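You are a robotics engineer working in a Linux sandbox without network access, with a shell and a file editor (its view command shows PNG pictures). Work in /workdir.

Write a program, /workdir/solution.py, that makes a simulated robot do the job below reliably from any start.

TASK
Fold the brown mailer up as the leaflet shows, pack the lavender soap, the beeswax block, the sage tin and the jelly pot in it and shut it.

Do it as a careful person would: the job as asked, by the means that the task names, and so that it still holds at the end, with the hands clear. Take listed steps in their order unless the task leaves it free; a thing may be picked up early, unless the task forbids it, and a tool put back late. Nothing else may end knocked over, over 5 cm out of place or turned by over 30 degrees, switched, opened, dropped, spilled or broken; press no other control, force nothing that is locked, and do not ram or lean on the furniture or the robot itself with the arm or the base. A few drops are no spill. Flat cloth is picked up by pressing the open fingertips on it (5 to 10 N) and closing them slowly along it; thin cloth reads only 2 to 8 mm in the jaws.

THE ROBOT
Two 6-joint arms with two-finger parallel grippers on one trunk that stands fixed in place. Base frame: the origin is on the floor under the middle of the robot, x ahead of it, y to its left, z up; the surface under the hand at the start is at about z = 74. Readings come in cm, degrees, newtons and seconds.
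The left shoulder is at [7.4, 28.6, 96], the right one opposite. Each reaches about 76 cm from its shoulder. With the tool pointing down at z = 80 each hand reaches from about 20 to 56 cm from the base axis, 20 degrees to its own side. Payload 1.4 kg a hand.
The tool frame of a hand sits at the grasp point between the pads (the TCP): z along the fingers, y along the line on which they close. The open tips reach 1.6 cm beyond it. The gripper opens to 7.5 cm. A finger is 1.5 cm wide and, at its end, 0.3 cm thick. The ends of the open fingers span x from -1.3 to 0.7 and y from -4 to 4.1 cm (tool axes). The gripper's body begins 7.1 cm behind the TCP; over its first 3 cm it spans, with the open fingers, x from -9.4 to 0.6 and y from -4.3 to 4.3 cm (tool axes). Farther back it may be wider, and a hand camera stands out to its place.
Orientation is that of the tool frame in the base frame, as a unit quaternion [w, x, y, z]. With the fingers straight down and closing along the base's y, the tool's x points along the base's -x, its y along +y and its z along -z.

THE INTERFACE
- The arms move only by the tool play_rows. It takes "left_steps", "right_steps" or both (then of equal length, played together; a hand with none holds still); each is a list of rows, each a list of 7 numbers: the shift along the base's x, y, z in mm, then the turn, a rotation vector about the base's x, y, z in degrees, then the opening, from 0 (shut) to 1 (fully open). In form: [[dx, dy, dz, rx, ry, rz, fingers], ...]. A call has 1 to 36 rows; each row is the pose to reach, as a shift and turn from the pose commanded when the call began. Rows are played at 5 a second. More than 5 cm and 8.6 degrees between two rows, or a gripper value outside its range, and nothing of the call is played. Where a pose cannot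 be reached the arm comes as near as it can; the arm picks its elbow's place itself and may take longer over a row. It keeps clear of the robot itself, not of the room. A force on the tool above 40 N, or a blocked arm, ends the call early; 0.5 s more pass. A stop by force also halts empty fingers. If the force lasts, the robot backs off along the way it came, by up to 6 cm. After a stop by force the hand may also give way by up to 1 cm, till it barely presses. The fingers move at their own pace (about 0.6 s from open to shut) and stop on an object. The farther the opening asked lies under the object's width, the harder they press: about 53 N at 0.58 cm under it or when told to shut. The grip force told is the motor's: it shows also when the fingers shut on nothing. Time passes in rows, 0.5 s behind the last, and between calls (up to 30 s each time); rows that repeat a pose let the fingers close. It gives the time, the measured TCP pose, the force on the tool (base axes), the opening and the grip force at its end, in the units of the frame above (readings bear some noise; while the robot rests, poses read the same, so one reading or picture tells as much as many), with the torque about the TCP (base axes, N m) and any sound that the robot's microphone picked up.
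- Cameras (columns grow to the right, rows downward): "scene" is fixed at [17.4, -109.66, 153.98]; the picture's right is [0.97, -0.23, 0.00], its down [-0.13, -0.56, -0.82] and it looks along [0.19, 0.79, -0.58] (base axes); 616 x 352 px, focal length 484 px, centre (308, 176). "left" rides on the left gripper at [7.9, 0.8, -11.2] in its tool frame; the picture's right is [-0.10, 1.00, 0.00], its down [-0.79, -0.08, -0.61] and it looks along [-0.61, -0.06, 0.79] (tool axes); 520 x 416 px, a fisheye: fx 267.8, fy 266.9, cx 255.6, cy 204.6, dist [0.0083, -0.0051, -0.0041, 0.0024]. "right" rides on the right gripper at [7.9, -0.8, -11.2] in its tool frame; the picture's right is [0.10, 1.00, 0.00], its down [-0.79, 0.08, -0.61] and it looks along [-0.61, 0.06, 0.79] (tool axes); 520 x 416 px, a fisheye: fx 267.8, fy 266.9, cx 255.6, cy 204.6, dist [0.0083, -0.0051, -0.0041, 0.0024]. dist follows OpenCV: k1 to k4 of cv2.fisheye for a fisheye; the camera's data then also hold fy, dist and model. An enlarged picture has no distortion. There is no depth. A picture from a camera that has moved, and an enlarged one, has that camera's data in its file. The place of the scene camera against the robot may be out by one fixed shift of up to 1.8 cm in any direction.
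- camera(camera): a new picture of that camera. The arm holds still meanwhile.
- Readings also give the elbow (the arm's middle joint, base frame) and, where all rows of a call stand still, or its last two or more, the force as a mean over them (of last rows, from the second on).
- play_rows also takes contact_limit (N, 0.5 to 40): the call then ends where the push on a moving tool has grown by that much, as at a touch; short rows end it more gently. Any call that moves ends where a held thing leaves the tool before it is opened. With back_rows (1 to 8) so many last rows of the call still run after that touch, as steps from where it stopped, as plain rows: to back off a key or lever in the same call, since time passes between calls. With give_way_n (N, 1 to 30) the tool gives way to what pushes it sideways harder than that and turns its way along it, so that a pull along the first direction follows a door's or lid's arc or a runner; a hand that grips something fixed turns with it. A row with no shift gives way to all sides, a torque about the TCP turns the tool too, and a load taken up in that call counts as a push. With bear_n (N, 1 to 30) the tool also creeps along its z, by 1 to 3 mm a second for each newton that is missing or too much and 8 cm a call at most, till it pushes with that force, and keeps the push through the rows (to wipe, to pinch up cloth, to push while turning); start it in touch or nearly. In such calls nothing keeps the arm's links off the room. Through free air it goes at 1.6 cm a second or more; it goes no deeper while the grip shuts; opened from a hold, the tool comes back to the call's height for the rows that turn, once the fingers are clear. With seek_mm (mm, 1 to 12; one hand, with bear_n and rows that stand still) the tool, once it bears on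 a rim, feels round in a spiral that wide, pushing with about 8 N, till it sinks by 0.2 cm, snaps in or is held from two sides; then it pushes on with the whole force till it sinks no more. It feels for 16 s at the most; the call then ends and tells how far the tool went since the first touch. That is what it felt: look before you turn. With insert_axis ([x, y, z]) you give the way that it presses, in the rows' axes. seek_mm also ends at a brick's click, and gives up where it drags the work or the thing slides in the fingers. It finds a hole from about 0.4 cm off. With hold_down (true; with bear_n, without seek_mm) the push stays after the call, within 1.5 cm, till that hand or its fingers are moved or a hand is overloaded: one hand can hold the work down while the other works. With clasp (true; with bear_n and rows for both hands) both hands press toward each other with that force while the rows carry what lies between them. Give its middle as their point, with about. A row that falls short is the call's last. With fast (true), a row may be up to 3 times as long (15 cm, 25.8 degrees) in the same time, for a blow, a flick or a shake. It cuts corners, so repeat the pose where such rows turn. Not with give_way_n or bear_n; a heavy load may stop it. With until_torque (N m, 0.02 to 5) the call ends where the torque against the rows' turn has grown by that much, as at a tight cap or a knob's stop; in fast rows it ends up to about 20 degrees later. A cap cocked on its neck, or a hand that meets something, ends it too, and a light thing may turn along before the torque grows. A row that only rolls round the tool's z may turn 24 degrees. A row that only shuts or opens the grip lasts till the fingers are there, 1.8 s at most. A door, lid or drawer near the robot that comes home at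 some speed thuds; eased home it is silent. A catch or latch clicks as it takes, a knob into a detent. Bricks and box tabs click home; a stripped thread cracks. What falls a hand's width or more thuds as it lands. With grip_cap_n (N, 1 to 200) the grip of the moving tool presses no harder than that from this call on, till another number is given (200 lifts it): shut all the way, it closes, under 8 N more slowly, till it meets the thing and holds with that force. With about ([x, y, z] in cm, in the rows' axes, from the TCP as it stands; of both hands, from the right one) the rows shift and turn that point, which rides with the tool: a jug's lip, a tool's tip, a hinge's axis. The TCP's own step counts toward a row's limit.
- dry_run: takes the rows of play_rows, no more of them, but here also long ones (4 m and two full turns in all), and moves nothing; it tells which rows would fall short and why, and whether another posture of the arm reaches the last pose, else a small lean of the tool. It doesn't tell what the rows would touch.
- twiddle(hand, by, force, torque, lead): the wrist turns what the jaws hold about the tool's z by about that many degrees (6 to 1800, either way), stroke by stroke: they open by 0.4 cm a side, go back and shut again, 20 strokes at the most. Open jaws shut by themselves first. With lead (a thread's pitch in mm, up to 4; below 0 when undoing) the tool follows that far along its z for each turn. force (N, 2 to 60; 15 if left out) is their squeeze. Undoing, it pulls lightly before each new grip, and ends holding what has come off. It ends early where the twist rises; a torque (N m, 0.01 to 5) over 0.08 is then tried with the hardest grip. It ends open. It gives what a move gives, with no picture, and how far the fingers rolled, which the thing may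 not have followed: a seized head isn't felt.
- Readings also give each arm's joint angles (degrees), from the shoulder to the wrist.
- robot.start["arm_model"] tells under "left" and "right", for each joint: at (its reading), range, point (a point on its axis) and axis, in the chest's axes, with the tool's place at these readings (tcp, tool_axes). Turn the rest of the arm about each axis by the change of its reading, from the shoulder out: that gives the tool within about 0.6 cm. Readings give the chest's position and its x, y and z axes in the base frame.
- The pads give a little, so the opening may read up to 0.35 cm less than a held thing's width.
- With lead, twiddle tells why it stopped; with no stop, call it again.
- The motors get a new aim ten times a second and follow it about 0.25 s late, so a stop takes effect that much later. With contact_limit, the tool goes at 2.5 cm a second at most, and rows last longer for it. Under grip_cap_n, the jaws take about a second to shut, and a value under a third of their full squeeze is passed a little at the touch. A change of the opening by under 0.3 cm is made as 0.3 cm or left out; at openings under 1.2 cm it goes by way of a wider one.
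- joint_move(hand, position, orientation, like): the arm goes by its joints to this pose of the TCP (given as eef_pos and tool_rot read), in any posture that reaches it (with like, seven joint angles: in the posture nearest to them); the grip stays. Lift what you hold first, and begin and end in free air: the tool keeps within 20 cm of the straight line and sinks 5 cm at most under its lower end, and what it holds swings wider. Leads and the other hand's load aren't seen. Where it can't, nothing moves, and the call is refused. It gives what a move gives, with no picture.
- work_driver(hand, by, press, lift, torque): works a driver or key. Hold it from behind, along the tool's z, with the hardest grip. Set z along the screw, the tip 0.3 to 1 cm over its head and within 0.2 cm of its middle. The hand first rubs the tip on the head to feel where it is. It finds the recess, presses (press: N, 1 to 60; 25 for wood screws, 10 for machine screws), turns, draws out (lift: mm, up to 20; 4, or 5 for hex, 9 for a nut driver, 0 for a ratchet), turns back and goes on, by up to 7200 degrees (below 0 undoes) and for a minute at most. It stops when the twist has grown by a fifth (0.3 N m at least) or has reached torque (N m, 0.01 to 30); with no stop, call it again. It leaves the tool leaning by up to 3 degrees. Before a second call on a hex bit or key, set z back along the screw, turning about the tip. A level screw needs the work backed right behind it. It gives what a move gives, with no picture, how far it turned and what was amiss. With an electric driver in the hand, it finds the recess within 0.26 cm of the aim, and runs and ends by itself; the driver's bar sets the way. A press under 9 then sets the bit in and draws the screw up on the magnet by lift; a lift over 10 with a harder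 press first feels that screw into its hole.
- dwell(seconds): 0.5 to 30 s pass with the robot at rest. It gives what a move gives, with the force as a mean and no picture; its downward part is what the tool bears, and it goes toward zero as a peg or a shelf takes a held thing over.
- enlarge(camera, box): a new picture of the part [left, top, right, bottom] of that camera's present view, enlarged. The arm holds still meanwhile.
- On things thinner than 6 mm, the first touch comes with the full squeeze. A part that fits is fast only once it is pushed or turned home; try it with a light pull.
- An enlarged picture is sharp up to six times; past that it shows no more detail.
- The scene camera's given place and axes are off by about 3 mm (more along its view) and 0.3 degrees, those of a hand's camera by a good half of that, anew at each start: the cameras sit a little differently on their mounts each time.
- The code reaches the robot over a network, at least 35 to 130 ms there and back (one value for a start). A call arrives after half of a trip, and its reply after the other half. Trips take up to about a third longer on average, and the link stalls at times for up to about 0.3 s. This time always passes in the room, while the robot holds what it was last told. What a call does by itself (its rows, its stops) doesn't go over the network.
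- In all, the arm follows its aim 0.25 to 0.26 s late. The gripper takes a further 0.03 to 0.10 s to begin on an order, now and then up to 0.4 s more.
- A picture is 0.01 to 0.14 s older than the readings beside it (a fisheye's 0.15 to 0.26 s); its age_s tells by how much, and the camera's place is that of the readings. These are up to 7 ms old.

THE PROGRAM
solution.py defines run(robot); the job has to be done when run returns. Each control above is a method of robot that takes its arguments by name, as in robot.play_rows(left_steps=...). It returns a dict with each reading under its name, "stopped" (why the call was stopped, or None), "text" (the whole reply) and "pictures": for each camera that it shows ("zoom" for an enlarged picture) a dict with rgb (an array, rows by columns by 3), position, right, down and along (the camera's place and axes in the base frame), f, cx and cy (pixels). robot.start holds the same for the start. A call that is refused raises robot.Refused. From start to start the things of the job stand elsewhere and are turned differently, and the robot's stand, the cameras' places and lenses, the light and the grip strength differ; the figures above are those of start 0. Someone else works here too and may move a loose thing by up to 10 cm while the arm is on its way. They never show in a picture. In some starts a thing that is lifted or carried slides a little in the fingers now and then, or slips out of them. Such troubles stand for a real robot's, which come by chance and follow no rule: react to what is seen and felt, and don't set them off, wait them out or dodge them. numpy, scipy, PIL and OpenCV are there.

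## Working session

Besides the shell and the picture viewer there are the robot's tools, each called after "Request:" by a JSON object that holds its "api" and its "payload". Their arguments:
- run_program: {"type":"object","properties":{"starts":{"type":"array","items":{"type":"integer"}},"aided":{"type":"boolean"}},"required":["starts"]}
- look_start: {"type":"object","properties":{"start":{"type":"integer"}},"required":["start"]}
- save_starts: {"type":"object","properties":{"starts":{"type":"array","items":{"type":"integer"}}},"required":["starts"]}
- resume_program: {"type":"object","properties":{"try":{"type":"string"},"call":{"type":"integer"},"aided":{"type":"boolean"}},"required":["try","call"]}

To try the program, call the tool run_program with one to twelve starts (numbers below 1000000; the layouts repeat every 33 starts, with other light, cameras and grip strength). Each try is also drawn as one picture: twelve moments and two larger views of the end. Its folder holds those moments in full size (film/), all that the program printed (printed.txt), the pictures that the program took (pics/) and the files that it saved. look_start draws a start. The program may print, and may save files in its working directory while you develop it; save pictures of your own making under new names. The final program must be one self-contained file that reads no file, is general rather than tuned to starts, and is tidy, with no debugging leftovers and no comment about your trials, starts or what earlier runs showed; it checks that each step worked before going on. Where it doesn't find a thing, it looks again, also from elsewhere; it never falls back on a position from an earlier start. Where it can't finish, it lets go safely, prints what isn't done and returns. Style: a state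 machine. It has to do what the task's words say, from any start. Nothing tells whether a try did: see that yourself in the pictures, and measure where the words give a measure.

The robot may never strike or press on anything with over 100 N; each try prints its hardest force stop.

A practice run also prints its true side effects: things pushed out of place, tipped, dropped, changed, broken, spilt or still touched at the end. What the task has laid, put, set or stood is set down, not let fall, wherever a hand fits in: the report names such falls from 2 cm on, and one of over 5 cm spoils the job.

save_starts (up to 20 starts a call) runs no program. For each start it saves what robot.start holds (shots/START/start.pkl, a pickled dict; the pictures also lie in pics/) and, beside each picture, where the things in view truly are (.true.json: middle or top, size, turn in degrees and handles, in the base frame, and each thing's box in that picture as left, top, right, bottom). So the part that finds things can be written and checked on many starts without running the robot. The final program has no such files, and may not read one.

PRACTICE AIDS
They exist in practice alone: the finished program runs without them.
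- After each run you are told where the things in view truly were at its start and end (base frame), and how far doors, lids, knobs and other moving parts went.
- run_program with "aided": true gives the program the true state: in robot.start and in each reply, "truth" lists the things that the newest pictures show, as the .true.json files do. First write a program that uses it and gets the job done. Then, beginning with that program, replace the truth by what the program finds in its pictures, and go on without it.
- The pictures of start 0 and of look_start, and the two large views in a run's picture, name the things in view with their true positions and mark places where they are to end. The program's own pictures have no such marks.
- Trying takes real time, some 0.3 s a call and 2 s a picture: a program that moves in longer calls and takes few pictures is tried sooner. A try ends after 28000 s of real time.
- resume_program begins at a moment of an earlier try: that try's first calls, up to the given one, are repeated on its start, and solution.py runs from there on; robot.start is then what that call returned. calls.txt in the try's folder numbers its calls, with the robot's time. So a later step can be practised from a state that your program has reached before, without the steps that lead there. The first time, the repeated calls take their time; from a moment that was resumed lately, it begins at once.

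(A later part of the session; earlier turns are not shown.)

```bash
cd /workdir/dev; cat src/i_hands.py
```

```text
# ---------------------------------------------------------------- holding, pushing and pinching card

SUFFIX = {'left': 'L', 'right': 'R'}
MOMENT = dict(front=31, back=31, lid=28, tuck=26, frontear=9, backear=9, wing=17, outer=20)
ELASTIC, KEPT = 14.0, 0.66
UPRIGHT = ATTITUDES[ATTITUDES[:, 2, 2] < -0.7]
SIDELONG = {side: np.array([hand(0 * Z, slanting(ahead, -lean * SIGN[side]), heading(back))[:3, :3]
                            for ahead in range(-20, 51, 10) for lean in (57, 62) for back in (160, 180, 200)]) for side in SIDES}
FLOOR_HALF = np.array([6.15, 9.83])
FLOOR_SPOTS = [(u, v, CARD) for u in (-2.5, 0, 2.5) for v in (-6, -3, 0, 3, 6)]


def crease_of(angles, name):
    T = panel_poses(angles)[name]
    return apply(T, PANELS[name][1]), T[:3, :3] @ PANELS[name][2]


def spot_on(angles, panel, spot, sense=1):
    """A point on a panel's outer face, and the direction of the push that folds it; with sense -1 the inner face."""
    T = panel_poses(angles)[panel]
    return apply(T, [*spot, CARD * (sense < 0)]), sense * T[:3, 2]


def lever(angles, crease, point, towards):
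    origin, axis = crease_of(angles, crease)
    return np.cross(point - origin, towards) @ axis


def tipping(spots, force, way):
    """For each spot that is held down with this force: a cost that grows as a push comes near to tipping or turning the mailer."""
    point, push = apply(way.T, TIP * Z), way.push
    load = force + 1.0 - push[2]
    centre = (force * spots[:, :2] - push[2] * point[:2] + push[:2] * (point[2] - 0.6 * spots[:, 2:])) / load
    turning = np.abs(np.cross(point - spots, push * (1, 1, 0))[:, 2]) / (5 * load)
    margin = (FLOOR_HALF - np.abs(centre)) / np.clip(FLOOR_HALF - np.abs(spots[:, :2]), 0.1, 3.5)
    return penalty(margin.min(axis=1)) * (point[2] > 2) + turning ** 2


def pinching(spots, directions):
    """Poses (flat blank's frame) that pinch the card at these spots, the fingers pointing in these directions."""
    return np.array([hand(np.r_[spot, CARD / 2] + TIP * heading(a), heading(a), heading(a + b))
                     for spot in spots for a in directions for b in (90, -90)])


def stages(first, last, step):
    return np.linspace(first, last, 2 + int(abs(last - first) / step))


def rest_of(most):
    """The angle to which a crease springs back after it was held for a while at this one."""
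    return KEPT * max(most - ELASTIC, 0)


class Touch:
    """A spot on a panel for one hand's shut fingertips to push, and the spots where the other hand may hold the mailer.
    A sidelong finger comes in from the side, under the lid's wing."""

    def __init__(self, side, panel, spot, holds, sidelong=False):
        self.side, self.panel, self.spot, self.holds, self.sidelong = side, panel, spot, holds, sidelong
        self.attitudes = SIDELONG[side] if sidelong else ATTITUDES
        self.spare = ('wing' + SUFFIX[side], 'lid', 'backear' + SUFFIX[side]) if sidelong else ()
        self.sense = 1

    def at(self, angles):
        return spot_on(angles, self.panel, self.spot, self.sense)

    def entry(self, T):
        return shifted(T, (0, (17.5 - abs(self.spot[1])) * SIGN[self.side], 0.6)) if self.sidelong else drawn_back(T, 4.0)


class Hands(Lookout):
    """One hand holds the mailer down while the other pushes or turns a panel. Poses are in the mailer's frame."""

    def __init__(self, robot):
        super().__init__(robot)
        self.holder, self.locked = None, set()
        self.most, self.extra = dict.fromkeys(NAMES, 0.0), dict.fromkeys(NAMES, 0.0)

    def insist(self, crease):
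        """Has the next attempt at a crease go some degrees farther."""
        self.extra[crease] = min(self.extra[crease] + 6, 12)

    def approach(self, course):
        if course.cost >= AWKWARD:
            raise NoRoom(f'the {course.side} hand finds no room')
        self.bring(course.side, course.ways[0])
        self.settle([course.side])
        self.belief.nudged(0.15, 0.5)
        self.watch(course.side)

    def free_first(self):
        return sorted(SIDES, key=lambda side: side == self.holder)

    def side_spots(self, side):
        """Where the mailer can be held at one side: on the top of the finished wall, or on its flap while that lies flat."""
        if side in self.locked:
            return [(u, 9.55 * SIGN[side], 6.6) for u in (-3, -1, 1, 3)]
        flat = self.belief.angles['outer' + SUFFIX[side]] < 8
        return [(u, v * SIGN[side], CARD) for u in (-3, -1.5, 0, 1.2) for v in (13, 14.3)] if flat else FLOOR_SPOTS

    def plan_hold(self, course, spots, force):
        """How the other hand can press on one of these spots, clear of a course; no stations if it does so already."""
        side = OTHER[course.side]
        surroundings = dict(others=self.swept(course), cloud=self.wake(course))

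        def unsteady(places):
            places = np.array(places)
            on_floor = (np.abs(places[:, :2]) < FLOOR_HALF).all(axis=1)
            on_flap = (np.abs(places[:, 0]) < FLOOR_HALF[0]) & (places[:, 2] < 2) & ~on_floor
            return on_floor * np.max([tipping(places, force, way) for way in course.ways], axis=0) + on_flap * (places[:, 0] / 4) ** 2

        if self.holder == side and cdist([self.tip(side)], spots).min() < 2.2:
            cost = self.awkwardness(side, Station([self.meant(side)], push=-force * Z, dislike=unsteady([self.tip(side)])), **surroundings)[0]
            if cost < 1.2:
                return Course(side, [], [], cost)
        poses = np.vstack([touching(np.array(spot), -Z, UPRIGHT) for spot in spots])
        dislike = 3 * (1 + poses[:, 2, 2]) + np.repeat(unsteady(spots), len(UPRIGHT))
        stations = [Station(poses, push=-force * Z, dislike=dislike), Station(shifted(poses, 3 * Z))]
        return self.plan_rigid(side, stations, **surroundings)

    def touch_down(self, side, T):
        """Lowers the shut fingertips from just above a pose till they rest on the card."""
        self.go({side: shifted(T, 0.7 * Z)}, speed=1.0)
        self.settle([side], 0.15, 2)
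        self.go({side: [shifted(T, -0.4 * Z), Way(shifted(T, -0.2 * Z), None, -4 * Z)]}, speed=0.7)

    def bear_down(self, side, force):
        self.go({side: Way(self.here(side), None, -force * Z)})
        self.holder = side
        self.busy.add(side)
        self.check_hold()

    def hold(self, course, force, lying=True):
        """Presses the mailer on the table; lying tells whether it lies flat there already."""
        if course.cost >= AWKWARD:
            raise NoRoom(f'the {course.side} hand finds no place to hold the mailer')
        if course.stations:
            down, above = course.ways
            self.let_go()
            self.bring(course.side, above)
            if lying:
                self.watch(course.side)
            self.touch_down(course.side, down.T)
            if lying:
                self.felt(course.side, TABLE + apply(down.T, TIP * Z)[2] - np.abs(down.T[2, :2]) @ (0.6, 0.3))
            self.bear_down(course.side, force)

    def check_hold(self):
        side = self.holder
        if side and self.meant(side)[2, 3] - self.here(side)[2, 3] > 1.5:
            raise Trouble(f'the {side} hand slid off the mailer')

    def let_go(self):
        if self.holder:
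            side, self.holder = self.holder, None
            self.busy.discard(side)
            self.go({side: [self.here(side), shifted(self.here(side), 3 * Z)]}, speed=1.2)

    def choose(self, options, force):
        """Of several (planner of a course, spots to hold), the course and the hold that both hands can do best."""
        plans = []
        for planner, spots in options:
            course = planner()
            if course.cost < AWKWARD:
                plans.append((course, self.plan_hold(course, spots, force)))
                if max(part.cost for part in plans[-1]) < 1.0:
                    break
        if not plans:
            raise NoRoom('the hands find no room')
        return min(plans, key=lambda plan: max(part.cost for part in plan))

    def prepare(self, options, force=18):
        course, hold = self.choose(options, force)
        self.hold(hold, force)
        self.approach(course)
        return course

    def shove(self, side, path, speed=1.0):
        """One hand pushes along its ways while the holder leans against the level part of the push."""
        paths = {side: path}
        if self.holder:
            T, down = self.meant(self.holder), self.arms[self.holder].push[2]
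            paths[self.holder] = [Way(T, None, (*(-0.6 * way.push[:2]), down)) for way in path]
        if not self.go(paths, speed=speed):
            raise Trouble(f'the {side} hand was stopped')
        self.check_hold()

    def spring(self, crease, angle, sense=1):
        """The moment (N cm) with which a crease resists at this angle."""
        full = MOMENT[crease.rstrip('LR')]
        if sense < 0:
            return full * np.clip((self.belief.angles[crease] - 10 - angle) / 40, 0, 1)
        most = max(angle, self.most[crease])
        return full * np.clip((angle - rest_of(most)) / max(most - rest_of(most), 13), 0, 1)

    def creased(self, crease, angle, held=False):
        """Notes how far a crease was bent; gives the angle at which it should come to rest."""
        self.most[crease] = max(self.most[crease], angle - 2 - (0 if held else 0.12 * angle))
        return min(rest_of(self.most[crease]), angle)

    def loaded(self, touch, folds):
        """Fold angles and force as a touch holds the first of these folds; the other creases give."""
        angles, crease = {**self.belief.angles, **folds}, next(iter(folds))
        point, towards = touch.at(angles)
        force = self.spring(crease, angles[crease], touch.sense) / abs(lever(angles, crease, point, towards))
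        locked = min(angles['innerL'], angles['innerR']) > 75
        for name in np.array(NAMES)[ANCESTORS[NAMES.index(touch.panel)]]:
            if name not in folds:
                stiffness = 13 if locked and name == 'back' else MOMENT[name.rstrip('LR')] / 11
                angles[name] += np.clip(force * lever(angles, name, point, towards) / stiffness, -11, 11)
        return angles, force

    def finger_station(self, touch, folds, off=0.0, attitudes=None):
        """A fingertip on its spot, or off cm before it."""
        attitudes = touch.attitudes if attitudes is None else attitudes
        angles, force = ({**self.belief.angles, **folds}, 0) if off else self.loaded(touch, folds)
        point, towards = touch.at(angles)
        point = np.maximum(point - off * towards, (-np.inf, -np.inf, 1.1))
        facing = attitudes[:, :, 2] @ towards
        dislike = (0.15 + 0.04 * force) * np.sqrt(np.maximum(1 - facing ** 2, 0)) + (0.6 if touch.sidelong else 2.5) * np.maximum(0.15 - facing, 0)
        return Station(touching(point, towards, attitudes), 0, force * towards, angles, touch.spare, dislike)

    def plan_push(self, touch, crease, angles, off):
        """A fingertip's course through these angles of a crease."""
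        before = self.finger_station(touch, {crease: angles[0]}, off)
        stations = [Station(touch.entry(before.poses), folds=before.folds), before] + [self.finger_station(touch, {crease: a}) for a in angles]
        course = self.plan_supple(touch.side, stations)
        course.touch = touch
        return course

    def reached(self, touch, crease, angle):
        """The angle to which the fingertip, as it reads, has pushed a crease that should be at this one."""
        angles = self.loaded(touch, {crease: angle})[0]
        point, towards = touch.at(angles)
        origin, axis = crease_of(angles, crease)
        contact = self.tip(touch.side) + np.abs(towards @ self.here(touch.side)[:3, :2]) @ (0.6, 0.3) * towards
        return angle + angle_about(axis, point - origin, contact - origin)

    def bend(self, crease, touches, to, dwell=0, off=1.2, force=18):
        """Pushes a crease round to an angle by one of these touches; gives the hand that did."""
        sense = np.sign(to - self.belief.angles[crease])

        def start():
            return self.belief.angles[crease] - sense * min(1.5 * self.belief.doubts[crease], 10)

        angles = stages(start(), to, 24)
        for touch in touches:
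            touch.sense = sense
        course = self.prepare([(partial(self.plan_push, touch, crease, angles, off), touch.holds) for touch in touches], force)
        side, touch, first = course.side, course.touch, start()

        def way(angle, off=0.0):
            k = np.interp(sense * angle, sense * angles, range(len(angles)))
            i = min(int(k), len(angles) - 2)
            attitude = blend(course.ways[i + 2].T, course.ways[i + 3].T, k - i)[None, :3, :3]
            return self.finger_station(touch, {crease: angle}, off, attitude).way(0)

        self.go({side: self.finger_station(touch, {crease: first}, off, course.ways[1].T[None, :3, :3]).way(0)}, speed=1.0)
        self.shove(side, [way(a) for a in stages(first, to, 12)])
        aim, got = to, self.reached(touch, crease, to)
        for _ in range(3):
            step, before = np.clip(1.2 * (to - got), -10, 10), got
            if sense * step < 4:
                break
            aim += step
            self.shove(side, [way(aim)])
            got = self.reached(touch, crease, to)
            if (got - before) / step < 0.45:
                break
        if dwell:
            self.robot.dwell(seconds=dwell)
        if sense > 0:
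            rest = self.creased(crease, got, dwell > 0)
        else:
            rest = got + 0.45 * max(first - 16 - got, 0)
            self.most[crease] = min(self.most[crease], ELASTIC + (rest + 16) / KEPT)
        self.shove(side, [way(a) for a in stages(to, rest - 3 * sense, 12)[1:]] + [way(rest - 3 * sense, off)], speed=1.2)
        self.reach_for(side, touch.entry(self.meant(side)))
        self.belief.expect(crease, rest, 7)
        self.belief.nudged(0.3, 1)
        return side

    def plan_twist(self, side, panel, spots, directions, steps, places=None):
        """A pinch on a panel that can stay as it is through these changes of the folds, with the mailer at these places."""
        wall = panel.startswith('outer')
        spare = [name for name in NAMES if name[-1] == panel[-1] and 'wing' not in name] if wall else [panel]
        grips, angles = shifted(pinching(spots, directions), 0.35 * wall * Z), self.belief.angles
        places = places or [None] * len(steps)
        first, last = panel_poses(angles)[panel] @ grips, panel_poses({**angles, **steps[-1]})[panel] @ grips
        stations = ([Station(drawn_back(first, 5.5), 3.0), Station(first, 3.0, spare=spare)]
                    + [Station(panel_poses({**angles, **folds})[panel] @ grips, CARD, folds=folds, spare=spare, place=place)
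                       for folds, place in zip(steps, places)]
                    + [Station(drawn_back(last, 4.0), 2.0, folds=steps[-1], spare=spare, place=places[-1])])
        course = self.plan_rigid(side, stations)
        course.panel, course.pinch = panel, grips[course.picks[0]]
        return course

    def twist(self, course, steps):
        self.go({course.side: [panel_poses({**self.belief.angles, **folds})[course.panel] @ course.pinch for folds in steps]}, speed=1.2)

    def seize(self, course):
        self.twist(course, [{}])
        self.settle([course.side], 0.2)
        self.grip(course.side, 0)
        self.busy.add(course.side)

    def release(self, side):
        self.grip(side, 2.0)
        self.busy.discard(side)
        self.reach_for(side, drawn_back(self.meant(side), 7.5))
```

```bash
cd /workdir/dev; cat src/j_fold.py
```

```text
# ---------------------------------------------------------------- the folds of the mailer

BENCH, FAR_BENCH = flat_pose(40.7, 0, 0), flat_pose(43.5, 0, 0)
EAR_FLICK, FLAP_FLICK = ((8.9, 15.2), 32, 40), ((-0.5, 22.87), 8, 76)
STRADDLES = [(v, tilt, back) for v in (0, 1.5) for tilt in (0, -10) for back in (1, -1)]


def flap_of(side):
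    return [name + SUFFIX[side] for name in ('outer', 'top', 'inner')]


class Folder(Hands):
    """The ways in which the hands get at each fold."""

    # card that lies flat on the table

    def plan_flick(self, side, names, edge, first, to):
        """An open finger lifts the last of these panels twice: a little by friction on its cut edge, then from under that edge."""
        crease, inwards = names[0], -SIGN[side] * Y
        stances = [(ahead, back) for ahead in (0, 8, 16, 24) for back in (-1, 1)]

        def station(lean, angle, load, thrust, shift=0):
            folds = {**dict.fromkeys(names, 9 * load), crease: angle}
            angles = {**self.belief.angles, **folds}
            tip, normal = spot_on(angles, names[-1], (edge[0], SIGN[side] * edge[1]))
            along = panel_poses(angles)[names[-1]][:3, :3] @ inwards
            lift = (load * MOMENT[crease[:-1]] - thrust * lever(angles, crease, tip, along)) / lever(angles, crease, tip, normal)
            tip = tip + 0.05 * normal + np.interp(angle, (20, 60), (0, 1.2)) * along + shift
            poses = [pad(tip, slanting(ahead, lean * inwards[1]), back * X, inwards, 3.0) for ahead, back in stances]
            return Station(poses, 3.0, thrust * along + lift * normal, folds, names, np.array([(ahead / 20) ** 2 for ahead, _ in stances]))

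        off, ajar, rest = 1.2 * Z - 0.9 * inwards, rest_of(first) + 2, 0.85 * rest_of(to)
        rubbing = [(0, 0, 0, off), (0, 0, 5), (first / 2, first / (first + 6), 5), (first, 1, 4.5), (ajar, 0.1, 3), (ajar, 0, 0, -inwards)]
        lifting = ([(0, 0, 0, off), (0, 0, 3.5), (4, 0.6, 3.5)] + [(a, 1, 3) for a in stages(12, to, 15)]
                   + [((to + rest) / 2, 0.5, 2), (rest, 0, 0), (rest, 0, 0, -2.5 * inwards)])
        return self.plan_rigid(side, [station(6.5, *mark) for mark in rubbing] + [station(25, *mark) for mark in lifting])

    def seat(self, side, way):
        """Sets a fingertip on the table beside a cut edge and slides it against that."""
        inwards = -SIGN[side] * Y
        beside = shifted(way.T, -0.9 * inwards)
        self.go({side: [shifted(beside, -0.5 * Z), Way(beside, None, -6 * Z)]}, speed=0.5)
        self.felt(side, TABLE)
        self.go({side: [Way(way.T, None, way.push + 3 * inwards - 6 * Z), Way(way.T, None, way.push - 5 * Z)]}, speed=0.5, leading=0)

    def flick(self, side, names, edge, first, to):
        course = self.prepare([(partial(self.plan_flick, side, names, edge, first, to), FLOOR_SPOTS)], 28)
        self.seat(side, course.ways[1])
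        self.shove(side, course.ways[2:4], speed=0.8)
        self.robot.dwell(seconds=8)
        self.shove(side, course.ways[4:7], speed=0.6)
        self.seat(side, course.ways[7])
        self.shove(side, course.ways[8:], speed=0.9)
        self.belief.expect(names[0], self.creased(names[0], to), 9)
        self.belief.loosen(names[1:], 2.5)
        self.belief.nudged(0.3, 1)

    def plan_pry(self, side):
        """The lower of the open fingers slides in under the raised back ear and on under the back wall, and lifts that by its edge."""
        s = SIGN[side]
        stances = [(lean, yaw, roll) for lean in (64, 60) for yaw in (8, 15, 22, 29, 36) for roll in (0.75, 0.5, 0.25, 0)]
        dislike = np.array([(64 - lean) / 20 + ((yaw - 15) / 20) ** 2 + (0.75 - roll) ** 2 for lean, yaw, roll in stances])
        spare = ('back', 'lid', 'backear' + SUFFIX[side], 'wing' + SUFFIX[side])

        def station(v, z, angle=0, force=0):
            tip, wall, poses = np.array([11.1, v * s, z]), panel_poses({'back': angle})['back'], []
            for lean, yaw, roll in stances:
                along = leaning(-90 * s, lean) + np.tan(np.radians(yaw)) * X
                edge = tip + along * (9.5 - v) * s / along[1]
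                T = about(edge, -Y, roll * angle) @ pad(tip, along, -X, Z, 5.0)
                poses.append(shifted(T, apply(wall, edge * (1, 1, 0)) - edge + z * Z) if angle else T)
            return Station(poses, 5.0, force * (wall[:3, 2] - 0.25 * s * Y), {'back': angle}, spare, dislike)

        sliding = (18, 3), (16.5, 0.7), (15.3, 0.2), (14, 0.2), (11, 0.4), (9.8, 0.7), (6.6, 0.7)
        lifting = (7, 1.0, 25, 6), (7, 1.5 + self.extra['back'] / 12, 40, 7)
        leaving = (7.5, 0.3, 22), (12, 2), (17.5, 2)
        return self.plan_rigid(side, [station(*mark) for mark in sliding + lifting + leaving])

    def pry(self, side):
        far_ear = [(u, -v * SIGN[side], CARD) for u in (8.5, 10) for v in (11, 12.5)]
        course = self.prepare([(partial(self.plan_pry, side), far_ear)])
        self.go({side: course.ways[1]}, speed=1.2)
        self.settle([side])
        self.watch(side)
        self.busy.add(side)
        self.go({side: course.ways[2:7]}, speed=0.6)
        self.go({side: self.here(side)}, leading=0)
        self.belief.loosen(['backear' + SUFFIX[side]], 8)
        self.belief.nudged(0.5, 2)
        self.hold(self.plan_hold(course, FLOOR_SPOTS, 28), 28, lying=False)
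        self.belief.expect('back', self.creased('back', 42), 8)
        extra = 1.0
        for way in course.ways[7:9]:
            for _ in range(3):
                self.shove(side, [Way(way.T, None, extra * way.push)], speed=0.7)
                lag = apply(way.T, TIP * Z)[2] - self.tip(side)[2]
                extra = np.clip(extra + 0.35 * lag, 0.3, 1.6)
                if lag < 0.35:
                    break
        self.robot.dwell(seconds=5)
        self.shove(side, course.ways[9:])
        self.busy.discard(side)
        self.insist('back')
        self.belief.nudged(0.7, 3)

    def plan_haul(self, side, places):
        s, steps = SIGN[side], [{}] * len(places)
        if side in self.locked:
            return self.plan_twist(side, 'outer' + SUFFIX[side], [(u, 15.2 * s) for u in (-2, 0)], s * np.arange(270, 320, 7), steps, places)
        return self.plan_twist(side, 'wing' + SUFFIX[side], [(19.8, 12.4 * s), (17.8, 12.2 * s)], s * np.arange(200, 290, 7), steps, places)

    def haul(self, goal):
        """Pinches a wing of the raised lid, or a finished side wall, and takes the mailer to a place on the table."""
        self.let_go()
        places = [blend(self.belief.box, goal, s) for s in (0.33, 0.67, 1)]
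        course = min((self.plan_haul(side, places) for side in SIDES), key=lambda course: course.cost)
        side = course.side
        self.retire(OTHER[side])
        self.approach(course)
        self.seize(course)
        T = self.here(side)
        self.move({side: [shifted(place @ T, 0.5 * Z) for place in [self.belief.box] + places] + [goal @ T]}, speed=1.2)
        self.settle([side], 0.3)
        self.belief.box = goal
        self.belief.forget_place(1.0, 3.0)
        self.belief.loosen(['back', course.panel], 2.5)
        self.release(side)
        self.watch(side)
        self.inspect(side, 'back')

    def scoop_front(self, side):
        """The other hand lifts the mailer by a wing and lowers its front wall on a finger of this one, which then raises it."""
        s, other, box = SIGN[side], OTHER[side], self.belief.box

        def scoop(tip, lean=43, width=OPEN, push=(0, 0, 0)):
            return Way(pad(tip, leaning(-15 * s, lean), heading(75 * s), X, width), width, push)

        def raising(angle):
            point, towards = spot_on({'front': angle}, 'front', (-11.15, 6.5 * s))
            if angle < 47:
                point = spot_on({'front': angle}, 'front', (-12.38, 6.5 * s))[0] + np.interp(angle, (20, 47), (3, 1.23)) * leaning(0, 43)
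                towards = unit(towards + 0.4 * X)
            return scoop(point, np.interp(angle, (60, 140), (43, 48)), np.interp(angle, (25, 50), (6, 2.4)), self.spring('front', angle) / 4.7 * towards)

        self.let_go()
        self.bring(side, scoop((-15.5, 6.5 * s, 3.5), 40))
        self.settle([side])
        self.watch(side)
        self.go({side: scoop((-15, 6.5 * s, 1.5), 40)}, speed=1.0)
        self.busy.add(side)
        tilt = np.clip(self.belief.angles['back'] - 77, 0, 12)
        low = about((FLOOR_HALF[0], 0, 0), Y, tilt)
        high = shifted(low, (5.2 + 18.5 * np.sin(np.radians(15 - tilt))) * Z)
        course = self.plan_haul(other, [box @ high, box @ low])
        self.approach(course)
        self.seize(course)
        T = self.here(other)
        self.go({other: high @ T}, speed=1.0)
        self.go({side: scoop((-9.2, 6.5 * s, 1.5))}, speed=0.8)
        self.settle([side], 0.2, 2)
        self.go({other: low @ T}, speed=0.8)
        self.release(other)
        T = hand((0.8, -3.8 * s, CARD + 0.25), slanting(3, 21 * s), heading(-110 * s))
        self.cloud = np.vstack([self.cloud, self.mailer(place=box @ about((FLOOR_HALF[0], 0, 0), Y, 13))])
        self.belief.expect('front', 45, 10)
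        self.bring(other, Way(shifted(T, 4 * Z), 0))
        self.mind()
        self.settle([other], 0.3)
        self.go({other: T}, speed=0.7)
        self.go({other: Way(T, None, -12 * Z)}, speed=0.7)
        self.bear_down(other, 28)
        self.shove(side, [raising(a) for a in (40, 50, 60, 75, 90, 105, 115)], speed=0.8)
        rest = self.creased('front', 108)
        self.shove(side, [raising(a) for a in (95, 75, 55)])
        self.reach_for(side, shifted(self.meant(side), (-2.5, 0, 3)))
        self.busy.discard(side)
        self.belief.expect('front', rest, 10)
        self.belief.loosen(['back', course.panel], 7)
        self.belief.nudged(1.0, 3)
        self.let_go()

    # the side walls

    def rolling(self, side, raised, rolled, force, reach=4.3, slack=0.0):
        """The inner finger on a side flap that is raised and rolled by these angles."""
        s, (outer, top, inner) = SIGN[side], flap_of(side)
        folds = {outer: raised, top: min(0.75 * rolled, 90), inner: rolled - min(0.75 * rolled, 90)}
        lean = np.interp(raised + rolled, (40, 106, 178), (35, 28, 0)) if rolled < 85 else 90 - raised
        width = (np.interp(rolled, (55, 72, 88, 105, 120, 180), (0, 3, 6.8, 6.2, 5.1, 0.9)) + slack) * (max(raised, rolled) > 85)
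        T = panel_poses(folds)[inner]
        push = force * (T[:3, 2] - s * T[:3, 1] * np.interp(raised + rolled, (150, 200), (0.4, 0)))
        poses = [pad(apply(T, (u, s * (16.81 + reach), -0.15)) - s * slack / 2 * Y, slanting(ahead, -lean * s), -X, s * Y, min(width, OPEN))
                 for u in (-1.5, -0.5, 0.5) for ahead in (16, 22, 28, 34, 40)]
        return Station(poses, min(width, OPEN), push, folds, (outer, top, inner, 'frontear' + SUFFIX[side], 'backear' + SUFFIX[side]))

    def plan_roll(self, side):
        """The inner finger leads the flap over the ears; the outer one then comes down outside, and the two squeeze."""
        raised, top, inner = (self.belief.angles[name] for name in flap_of(side))
        rolled = np.clip(top + inner, 4, 165)
        if rolled < 85:
            stations = [self.rolling(side, raised - 14, rolled, 0, reach=8), self.rolling(side, raised - 8, rolled, 0)]
        else:
            stations = [self.rolling(side, raised, rolled, 0, slack=1.5) for _ in range(2)]
            stations[0].poses = drawn_back(stations[0].poses, 7.0)
        stations += [self.rolling(side, (raised + 85) / 2, rolled + 4, 1.5), self.rolling(side, 88, rolled + 14, 3)]
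        stations += [self.rolling(side, 90, a, np.interp(a, (35, 80, 105, 150, 180), (4, 5, 4, 4, 0)))
                     for a in (35, 55, 72, 88, 105, 120, 135, 150, 165, 180) if a > rolled + 14]
        return self.plan_rigid(side, stations)

    def roll(self, side):
        """Rolls a side wall over the ears, squeezes it and drags its tabs down till they click."""
        course = self.prepare([(partial(self.plan_roll, side), spots) for spots in (FLOOR_SPOTS, self.side_spots(OTHER[side]))])
        clicks = self.clicks
        self.shove(side, course.ways[1:], speed=0.8)
        self.busy.add(side)
        self.grip(side, 0)
        for push in (0, 12, 18, 24):
            if self.clicks == clicks:
                self.go({side: Way(course.ways[-1].T, 0, -push * Z)}, speed=0.8, hold=5, grip_cap_n=9)
        self.go({side: course.ways[-1].T})
        self.grip(side, 3.0)
        self.go({side: shifted(self.meant(side), 7.5 * Z)}, speed=1.5, grip_cap_n=200)
        self.busy.discard(side)

    def sprang_open(self, side):
        """Looks whether a side wall has come unrolled."""
        outer, top, inner = flap_of(side)
        for name, angle, spread in ((outer, 48, 6), (top, 30, 2), (inner, 35, 25)):
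            self.belief.expect(name, angle, spread)
        return self.inspect(side, outer) < 75

    def press_home(self, side):
        """Presses on the top of a rolled wall."""
        for name in flap_of(side):
            self.belief.expect(name, 90, 2.5)
        poses = touching(np.array([0.7, 9.35 * SIGN[side], 6.7]), -Z, UPRIGHT)
        course = self.plan_rigid(side, [Station(shifted(poses, 2 * Z), dislike=3 * (1 + poses[:, 2, 2])), Station(poses, push=-19 * Z)],
                                 others=self.balls(OTHER[side]))
        above, down = course.ways
        self.approach(course)
        self.go({side: [down.T, down]}, speed=0.7, hold=2)
        self.go({side: [down.T, above]})

    # the lid

    def turn_wing(self, side, to=120):
        """Pinches a wing of the lid and turns it in."""
        s, wing = SIGN[side], 'wing' + SUFFIX[side]
        first = self.belief.angles[wing]
        steps = [{wing: a} for a in stages(first, to, 30)[1:]] + [{wing: 0.6 * to}]
        course = self.prepare([(partial(self.plan_twist, side, wing, [(20.3, 12.4 * s)], s * np.arange(220, 280, 10), steps),
                                self.side_spots(OTHER[side]))])
        self.seize(course)
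        self.twist(course, [{wing: a} for a in stages(first, to, 12)])
        self.robot.dwell(seconds=5)
        self.twist(course, [{wing: a} for a in stages(to, 0.6 * to, 12)])
        self.release(side)
        self.belief.expect(wing, self.creased(wing, to), 9)
        self.belief.nudged(0.3, 1)

    def plan_tuck(self, side, to):
        lid = 80 - self.belief.angles['back']
        steps = [{'lid': lid, 'tuck': a} for a in (to / 3, to * 2 / 3, to)] + [{'tuck': 0.55 * to}]
        course = self.plan_twist(side, 'tuck', [(27.6, 5.0 * SIGN[side])], SIGN[side] * np.arange(180, 260, 10), steps)
        course.lid, course.to = lid, to
        return course

    def turn_tuck(self):
        """Pinches the tuck flap and turns it towards the tray; gives the hand that did."""
        course = self.prepare([(partial(self.plan_tuck, side, to), self.side_spots(OTHER[side])) for to in (90, 80) for side in self.free_first()])
        first, lid, to = self.belief.angles, course.lid, course.to
        self.seize(course)
        self.twist(course, [{'lid': first['lid'] + min(2 * s, 1) * (lid - first['lid']), 'tuck': first['tuck'] + s * (to - first['tuck'])}
                            for s in np.linspace(0, 1, 8)])
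        self.robot.dwell(seconds=15)
        self.twist(course, [{'lid': lid, 'tuck': 0.8 * to}, {'tuck': 0.55 * to}])
        self.release(course.side)
        self.belief.expect('tuck', self.creased('tuck', to, True), 6)
        self.belief.loosen(['lid'], 3)
        return course.side

    def straddling(self, side, lid, tuck, lean=None, slack=0.0, off=0.0):
        """Open fingers across the ridge between lid and tuck flap: one on the flap, the other slack cm above the lid."""
        folds = {'lid': lid, 'tuck': tuck}
        angles = {**self.belief.angles, **folds}
        (low, inwards), (high, downwards) = spot_on(angles, 'tuck', (28.3, 0)), spot_on(angles, 'lid', (21.0, 0))
        levers = np.array([[lever(angles, crease, low, axis) for axis in (X, Z)] for crease in folds])
        push = np.linalg.solve(levers, [self.spring(crease, angle) for crease, angle in folds.items()]) @ (X, Z)
        if not slack:
            push = leaning(0, 28) * min(self.spring('lid', lid) / lever(angles, 'lid', (low + high) / 2, leaning(0, 28)), 8)
        lean = angles['back'] + lid + tuck / 2 - 180 if lean is None else lean
        width = min(((low - high) @ downwards + slack) / (turn(Y, -lean)[:, 0] @ -downwards), OPEN)
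        poses = [pad(low + off * Z + v * SIGN[side] * Y, turn(Y, -lean) @ turn(X, tilt * SIGN[side]) @ -Z, back * Y, X, width)
                 for v, tilt, back in STRADDLES]
        return Station(poses, width, push * (not off), folds, ('lid', 'tuck'))

    def lid_pressing(self, side, lid, lean, width, force):
        folds = {'lid': lid, 'tuck': 180 - lid}
        high = spot_on({**self.belief.angles, **folds}, 'lid', (21.0, 0))[0]
        poses = [pad(high + v * SIGN[side] * Y, turn(Y, -lean) @ turn(X, tilt * SIGN[side]) @ -Z, back * Y, -X, width) for v, tilt, back in STRADDLES]
        return Station(poses, width, -force * Z, folds, ('lid', 'tuck'))

    def plan_shut(self, side):
        lid, tuck = self.belief.angles['lid'], self.belief.angles['tuck']
        lean = np.interp(lid, (0, 35), (20, 4))
        before = [self.straddling(side, lid, tuck, lean, 1.5, off) for off in (4.0, 1.0)]
        folding = [self.straddling(side, lid + s ** 0.7 * (30 - lid), tuck + s * (118 - tuck), lean + s * (3 - lean), min(1.5, 5.5 - 5 * s))
                   for s in np.linspace(0, 1, 7)]
        lowering = [self.straddling(side, a, 118 + 0.12 * (a - 32)) for a in (32, 41, 50, 58, 64, 70)]
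        pressing = [self.lid_pressing(side, *mark) for mark in ((72, 24, 4.2, 4), (75, 8, 5.5, 5), (83, 0, 6, 6), (92, 0, 6, 9))]
        return self.plan_rigid(side, before + folding + lowering + pressing + [self.lid_pressing(side, 72, 0, 6, 0)])

    def shut_lid(self):
        """One open hand folds the tuck flap under, leads it in behind the front wall and presses the lid home."""
        self.let_go()
        course = min((self.plan_shut(side) for side in SIDES), key=lambda course: course.cost)
        self.approach(course)
        side, path = course.side, [station.way(course.picks[0]) for station in self.plan_shut(course.side).stations]
        self.go({side: path[1]}, speed=1.2)
        for way in path[2:-1]:
            self.shove(side, [way], speed=0.6)
        self.robot.dwell(seconds=25)
        self.shove(side, [Way(path[-2].T), path[-1]], speed=0.6)
        for name in ('lid', 'tuck', 'wingL', 'wingR'):
            self.belief.expect(name, 90, 2)
        self.belief.nudged(1.0, 3)
        return side
```

```bash
cd /workdir/dev; cat src/h_look.py
```

```text
# ---------------------------------------------------------------- moving about and looking

SURVEY = (42, 2), (34, 30), (56, 28)
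WIDER_SURVEY = (24, 46), (46, 48), (62, 12), (30, 14)


class Lookout(Planner):
    """Moves the hands in the mailer's frame, and keeps track of the mailer and the goods."""

    def __init__(self, robot):
        super().__init__(robot)
        self.things = make_things()
        self.busy = set()
        self.lenses = {side: View(robot.start['pictures'][side]) for side in SIDES}
        self.mounts = {side: inverse(self.arms[side].read_pose) @ self.lenses[side].read_pose for side in SIDES}
        self.far_end = 58.0
        self.mind()

    def here(self, side):
        return inverse(self.belief.box) @ self.tool(side)

    def meant(self, side):
        return inverse(self.belief.box) @ self.aimed(side)

    def tip(self, side):
        return apply(self.here(side), TIP * Z)

    def go(self, paths, **options):
        return self.move({side: [way.carried(self.belief.box) for way in ways(path)] for side, path in paths.items()}, **options)

    def grip(self, side, width, **options):
        """Opens or shuts the fingers and waits till they stand still."""
        for _ in range(4):
            before = self.arms[side].width
            self.go({side: Way(self.meant(side), width)}, hold=3, **options)
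            if abs(self.arms[side].width - width) < 0.35 or abs(self.arms[side].width - before) < 0.05:
                return

    def bring(self, side, way, load=None):
        """Takes a hand to a pose through free air; the other hand makes room if it is idle."""
        way, other = way.carried(self.belief.box), OTHER[side]
        centres, radii = arm_balls(self.belief, side, self.posture(side, way.T), OPEN)
        if room_between(centres, radii, self.balls(other))[0] < 5:
            self.retire(other)
        path = self.route(side, way, load)
        if path is None and other not in self.busy:
            self.retire(other)
            path = self.route(side, way, load)
        if path is None or not self.follow(side, path, self.arms[side].grip if way.grip is None else way.grip):
            raise Trouble(f'the {side} hand did not get to {np.round(way.T[:3, 3], 1)}')

    def retire(self, side):
        s = SIGN[side]
        way = Way(hand((31, 32 * s, TABLE + 22), leaning(-50 * s, 28), heading(150 * s)))
        if side not in self.busy and gap(way.T, self.aimed(side))[0] > 1.5:
            path = self.route(side, way)
            if path is None or not self.follow(side, path, 0):
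                raise Trouble(f'the {side} hand cannot get out of the way')

    def reach_for(self, side, T):
        """Moves a hand straight towards a pose, as far as the arm reaches."""
        start = self.meant(side)
        for s in np.linspace(1, 0.1, 10):
            with contextlib.suppress(Trouble):
                return self.go({side: blend(start, T, s)}, speed=1.5)

    def mind(self, but=None, only=None):
        """Has the hands keep off the goods, and off whatever stands behind the place where the blank lay."""
        goods = [thing.points() for thing in (self.things if only is None else only) if thing.pose is not None and thing is not but]
        behind = np.array([(self.far_end + 2 + 0.6 * z, y, TABLE + z) for y in range(-34, 35, 2) for z in range(0, 30, 2)])
        for thing in self.things:
            if thing.pose is not None:
                behind = behind[np.linalg.norm(behind - thing.pose[:3, 3], axis=1) > 8]
        self.cloud = np.vstack([behind] + goods)

    def sight(self, shot):
        return shot['view'], self.belief.tool(shot['side'], shot['q']) @ shot['mount']

    def overlook(self, side, point, distance, slant=0):
        """A picture from above a point (base frame), or from so many degrees off the vertical."""
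        poses = viewing(np.array(point, float), distance)
        moved = np.abs(self.belief.postures(side, poses)[0] - self.arms[side].q).max(axis=1)
        off = np.degrees(np.arccos(-(ATTITUDES @ SIGHT)[:, 2])) - slant
        course = self.plan_rigid(side, [Station(inverse(self.belief.box) @ poses, dislike=(off / 36) ** 2 + moved / 300)])
        if course.cost < AWKWARD:
            self.bring(side, course.ways[0])
        return self.shoot(side)

    def doubt(self):
        """Allows that the mailer has slid a little, and that the folds last worked on did not come out as expected."""
        self.belief.nudged(1.2, 4)
        self.belief.loosen([name for name, doubt in self.belief.doubts.items() if doubt > 6.5], 35)
        self.belief.loosen([name for name, angle in self.belief.angles.items() if abs(angle) > 5], 6)

    def watch(self, side):
        """Looks at the mailer from where a hand is; it must lie about where it was."""
        shot = self.shoot(side)
        share = self.digest(shot)
        if share is not None and share < FOUND:
            self.doubt()
            if (self.digest(shot, SURE) or 0) < SURE:
                raise Trouble('the mailer is not where it was')
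        return shot

    def locate_mailer(self, shots, shift, degrees):
        """Searches these pictures for the mailer; tells whether it was found."""
        before = self.belief.copy()
        if shift:
            self.belief.box = search_mailer([self.sight(shot) for shot in shots], self.belief.angles, self.belief.box, shift, degrees)
        self.belief.forget_place(2.0, 4.0)
        if max(self.digest(shot) or 0 for shot in shots) > SURE:
            return True
        self.belief = before
        return False

    def locate_goods(self, shots):
        """Takes each missing thing to lie where these pictures agree best that it does."""
        for thing in reversed(self.things):
            if thing.pose is None:
                taken = np.array([other.pose[:3, 3] for other in self.things if other.pose is not None] + [0 * Z])
                found = [(place, score) for shot in shots for place, score in thing.sightings(*self.sight(shot))
                         if cdist([place[:3, 3]], taken).min() > 3.2]
                if found:
                    places, scores = map(np.array, zip(*found))
                    votes = (cdist(places[:, :2, 3], places[:, :2, 3]) < 4.5) * scores ** 2
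                    near = votes[votes.sum(axis=1).argmax()]
                    if near.sum() > thing.least ** 2:
                        thing.pose = flat_pose(*(near @ places[:, :2, 3] / near.sum()), yaw_of(places[near.argmax()]))

    def clearness(self, side, T, name, angle):
        """How much a hand's camera would tell of a fold."""
        view, camera, angles = self.lenses[side], T @ self.mounts[side], {**self.belief.angles, name: angle}
        edges = visible_edges(view, camera, angles)
        edges = subset(edges, edges['pixel'][:, 1] < 160 + 1.4 * np.abs(edges['pixel'][:, 0] - view.centre[0]))
        balls = self.balls(OTHER[side])
        centres = apply(inverse(self.belief.box @ camera), balls[:, :3])
        along = np.clip(edges['point'] @ centres.T / dots(edges['point'], edges['point'])[:, None], 0, 1)
        edges = subset(edges, (np.linalg.norm(along[..., None] * edges['point'][:, None] - centres, axis=2) > balls[:, 3] + 0.5).all(axis=1))
        slopes = np.minimum(np.abs(edge_slopes(view, camera, angles, edges)[1][:, NAMES.index(name)]), 1)
        return slopes ** 2 @ np.where(edges['outline'], 1, 0.4) * min(edges['outline'].sum() / 80, 1)

    def vantage(self, side, name, used):
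        """A pose from which a fold shows well, unlike those that were used."""
        angle = self.belief.angles[name]
        middle = apply(panel_poses(self.belief.angles)[name], PANEL_POINTS[name].mean(axis=0))
        station = Station(viewing(middle, 25))
        cost = self.awkwardness(side, station, self.balls(OTHER[side]))
        cost += np.abs(self.belief.postures(side, self.belief.box @ station.poses)[0] - self.arms[side].q).max(axis=1) / 200
        cost += 3 * (tree_of(self.mailer()).query(apply(self.belief.box, station.poses[:, :3, 3]))[0] < 5)
        for T in used:
            cost += 3 * (ATTITUDES @ SIGHT @ (T[:3, :3] @ SIGHT) > 0.9)
        order = np.argsort(cost)[:max(1, (cost < 1.3).sum())]
        picks = order[np.unique(np.round(3.5 * ATTITUDES[order] @ SIGHT), axis=0, return_index=True)[1]]
        return station.poses[min(picks, key=lambda i: cost[i] - sum(np.log(0.3 + self.clearness(side, station.poses[i], name, a))
                                                                    for a in (angle, angle - 20)))]

    def inspect(self, side, name):
        """Measures a fold, from new places till a picture agrees with what was expected or with another picture."""
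        guesses, used = [(self.belief.angles[name], max(1.5 * self.belief.doubts[name], 6))], []
        for _ in range(4):
            used.append(self.vantage(side, name, used))
            self.bring(side, Way(used[-1], 0))
            self.belief.expect(name, guesses[0][0], 35)
            self.watch(side)
            angle = self.belief.angles[name]
            if self.belief.doubts[name] < 6:
                if any(abs(angle - guess) < within for guess, within in guesses):
                    return angle
                guesses.append((angle, 6))
        self.belief.expect(name, guesses[-1][0], 8)
        return guesses[-1][0]
```

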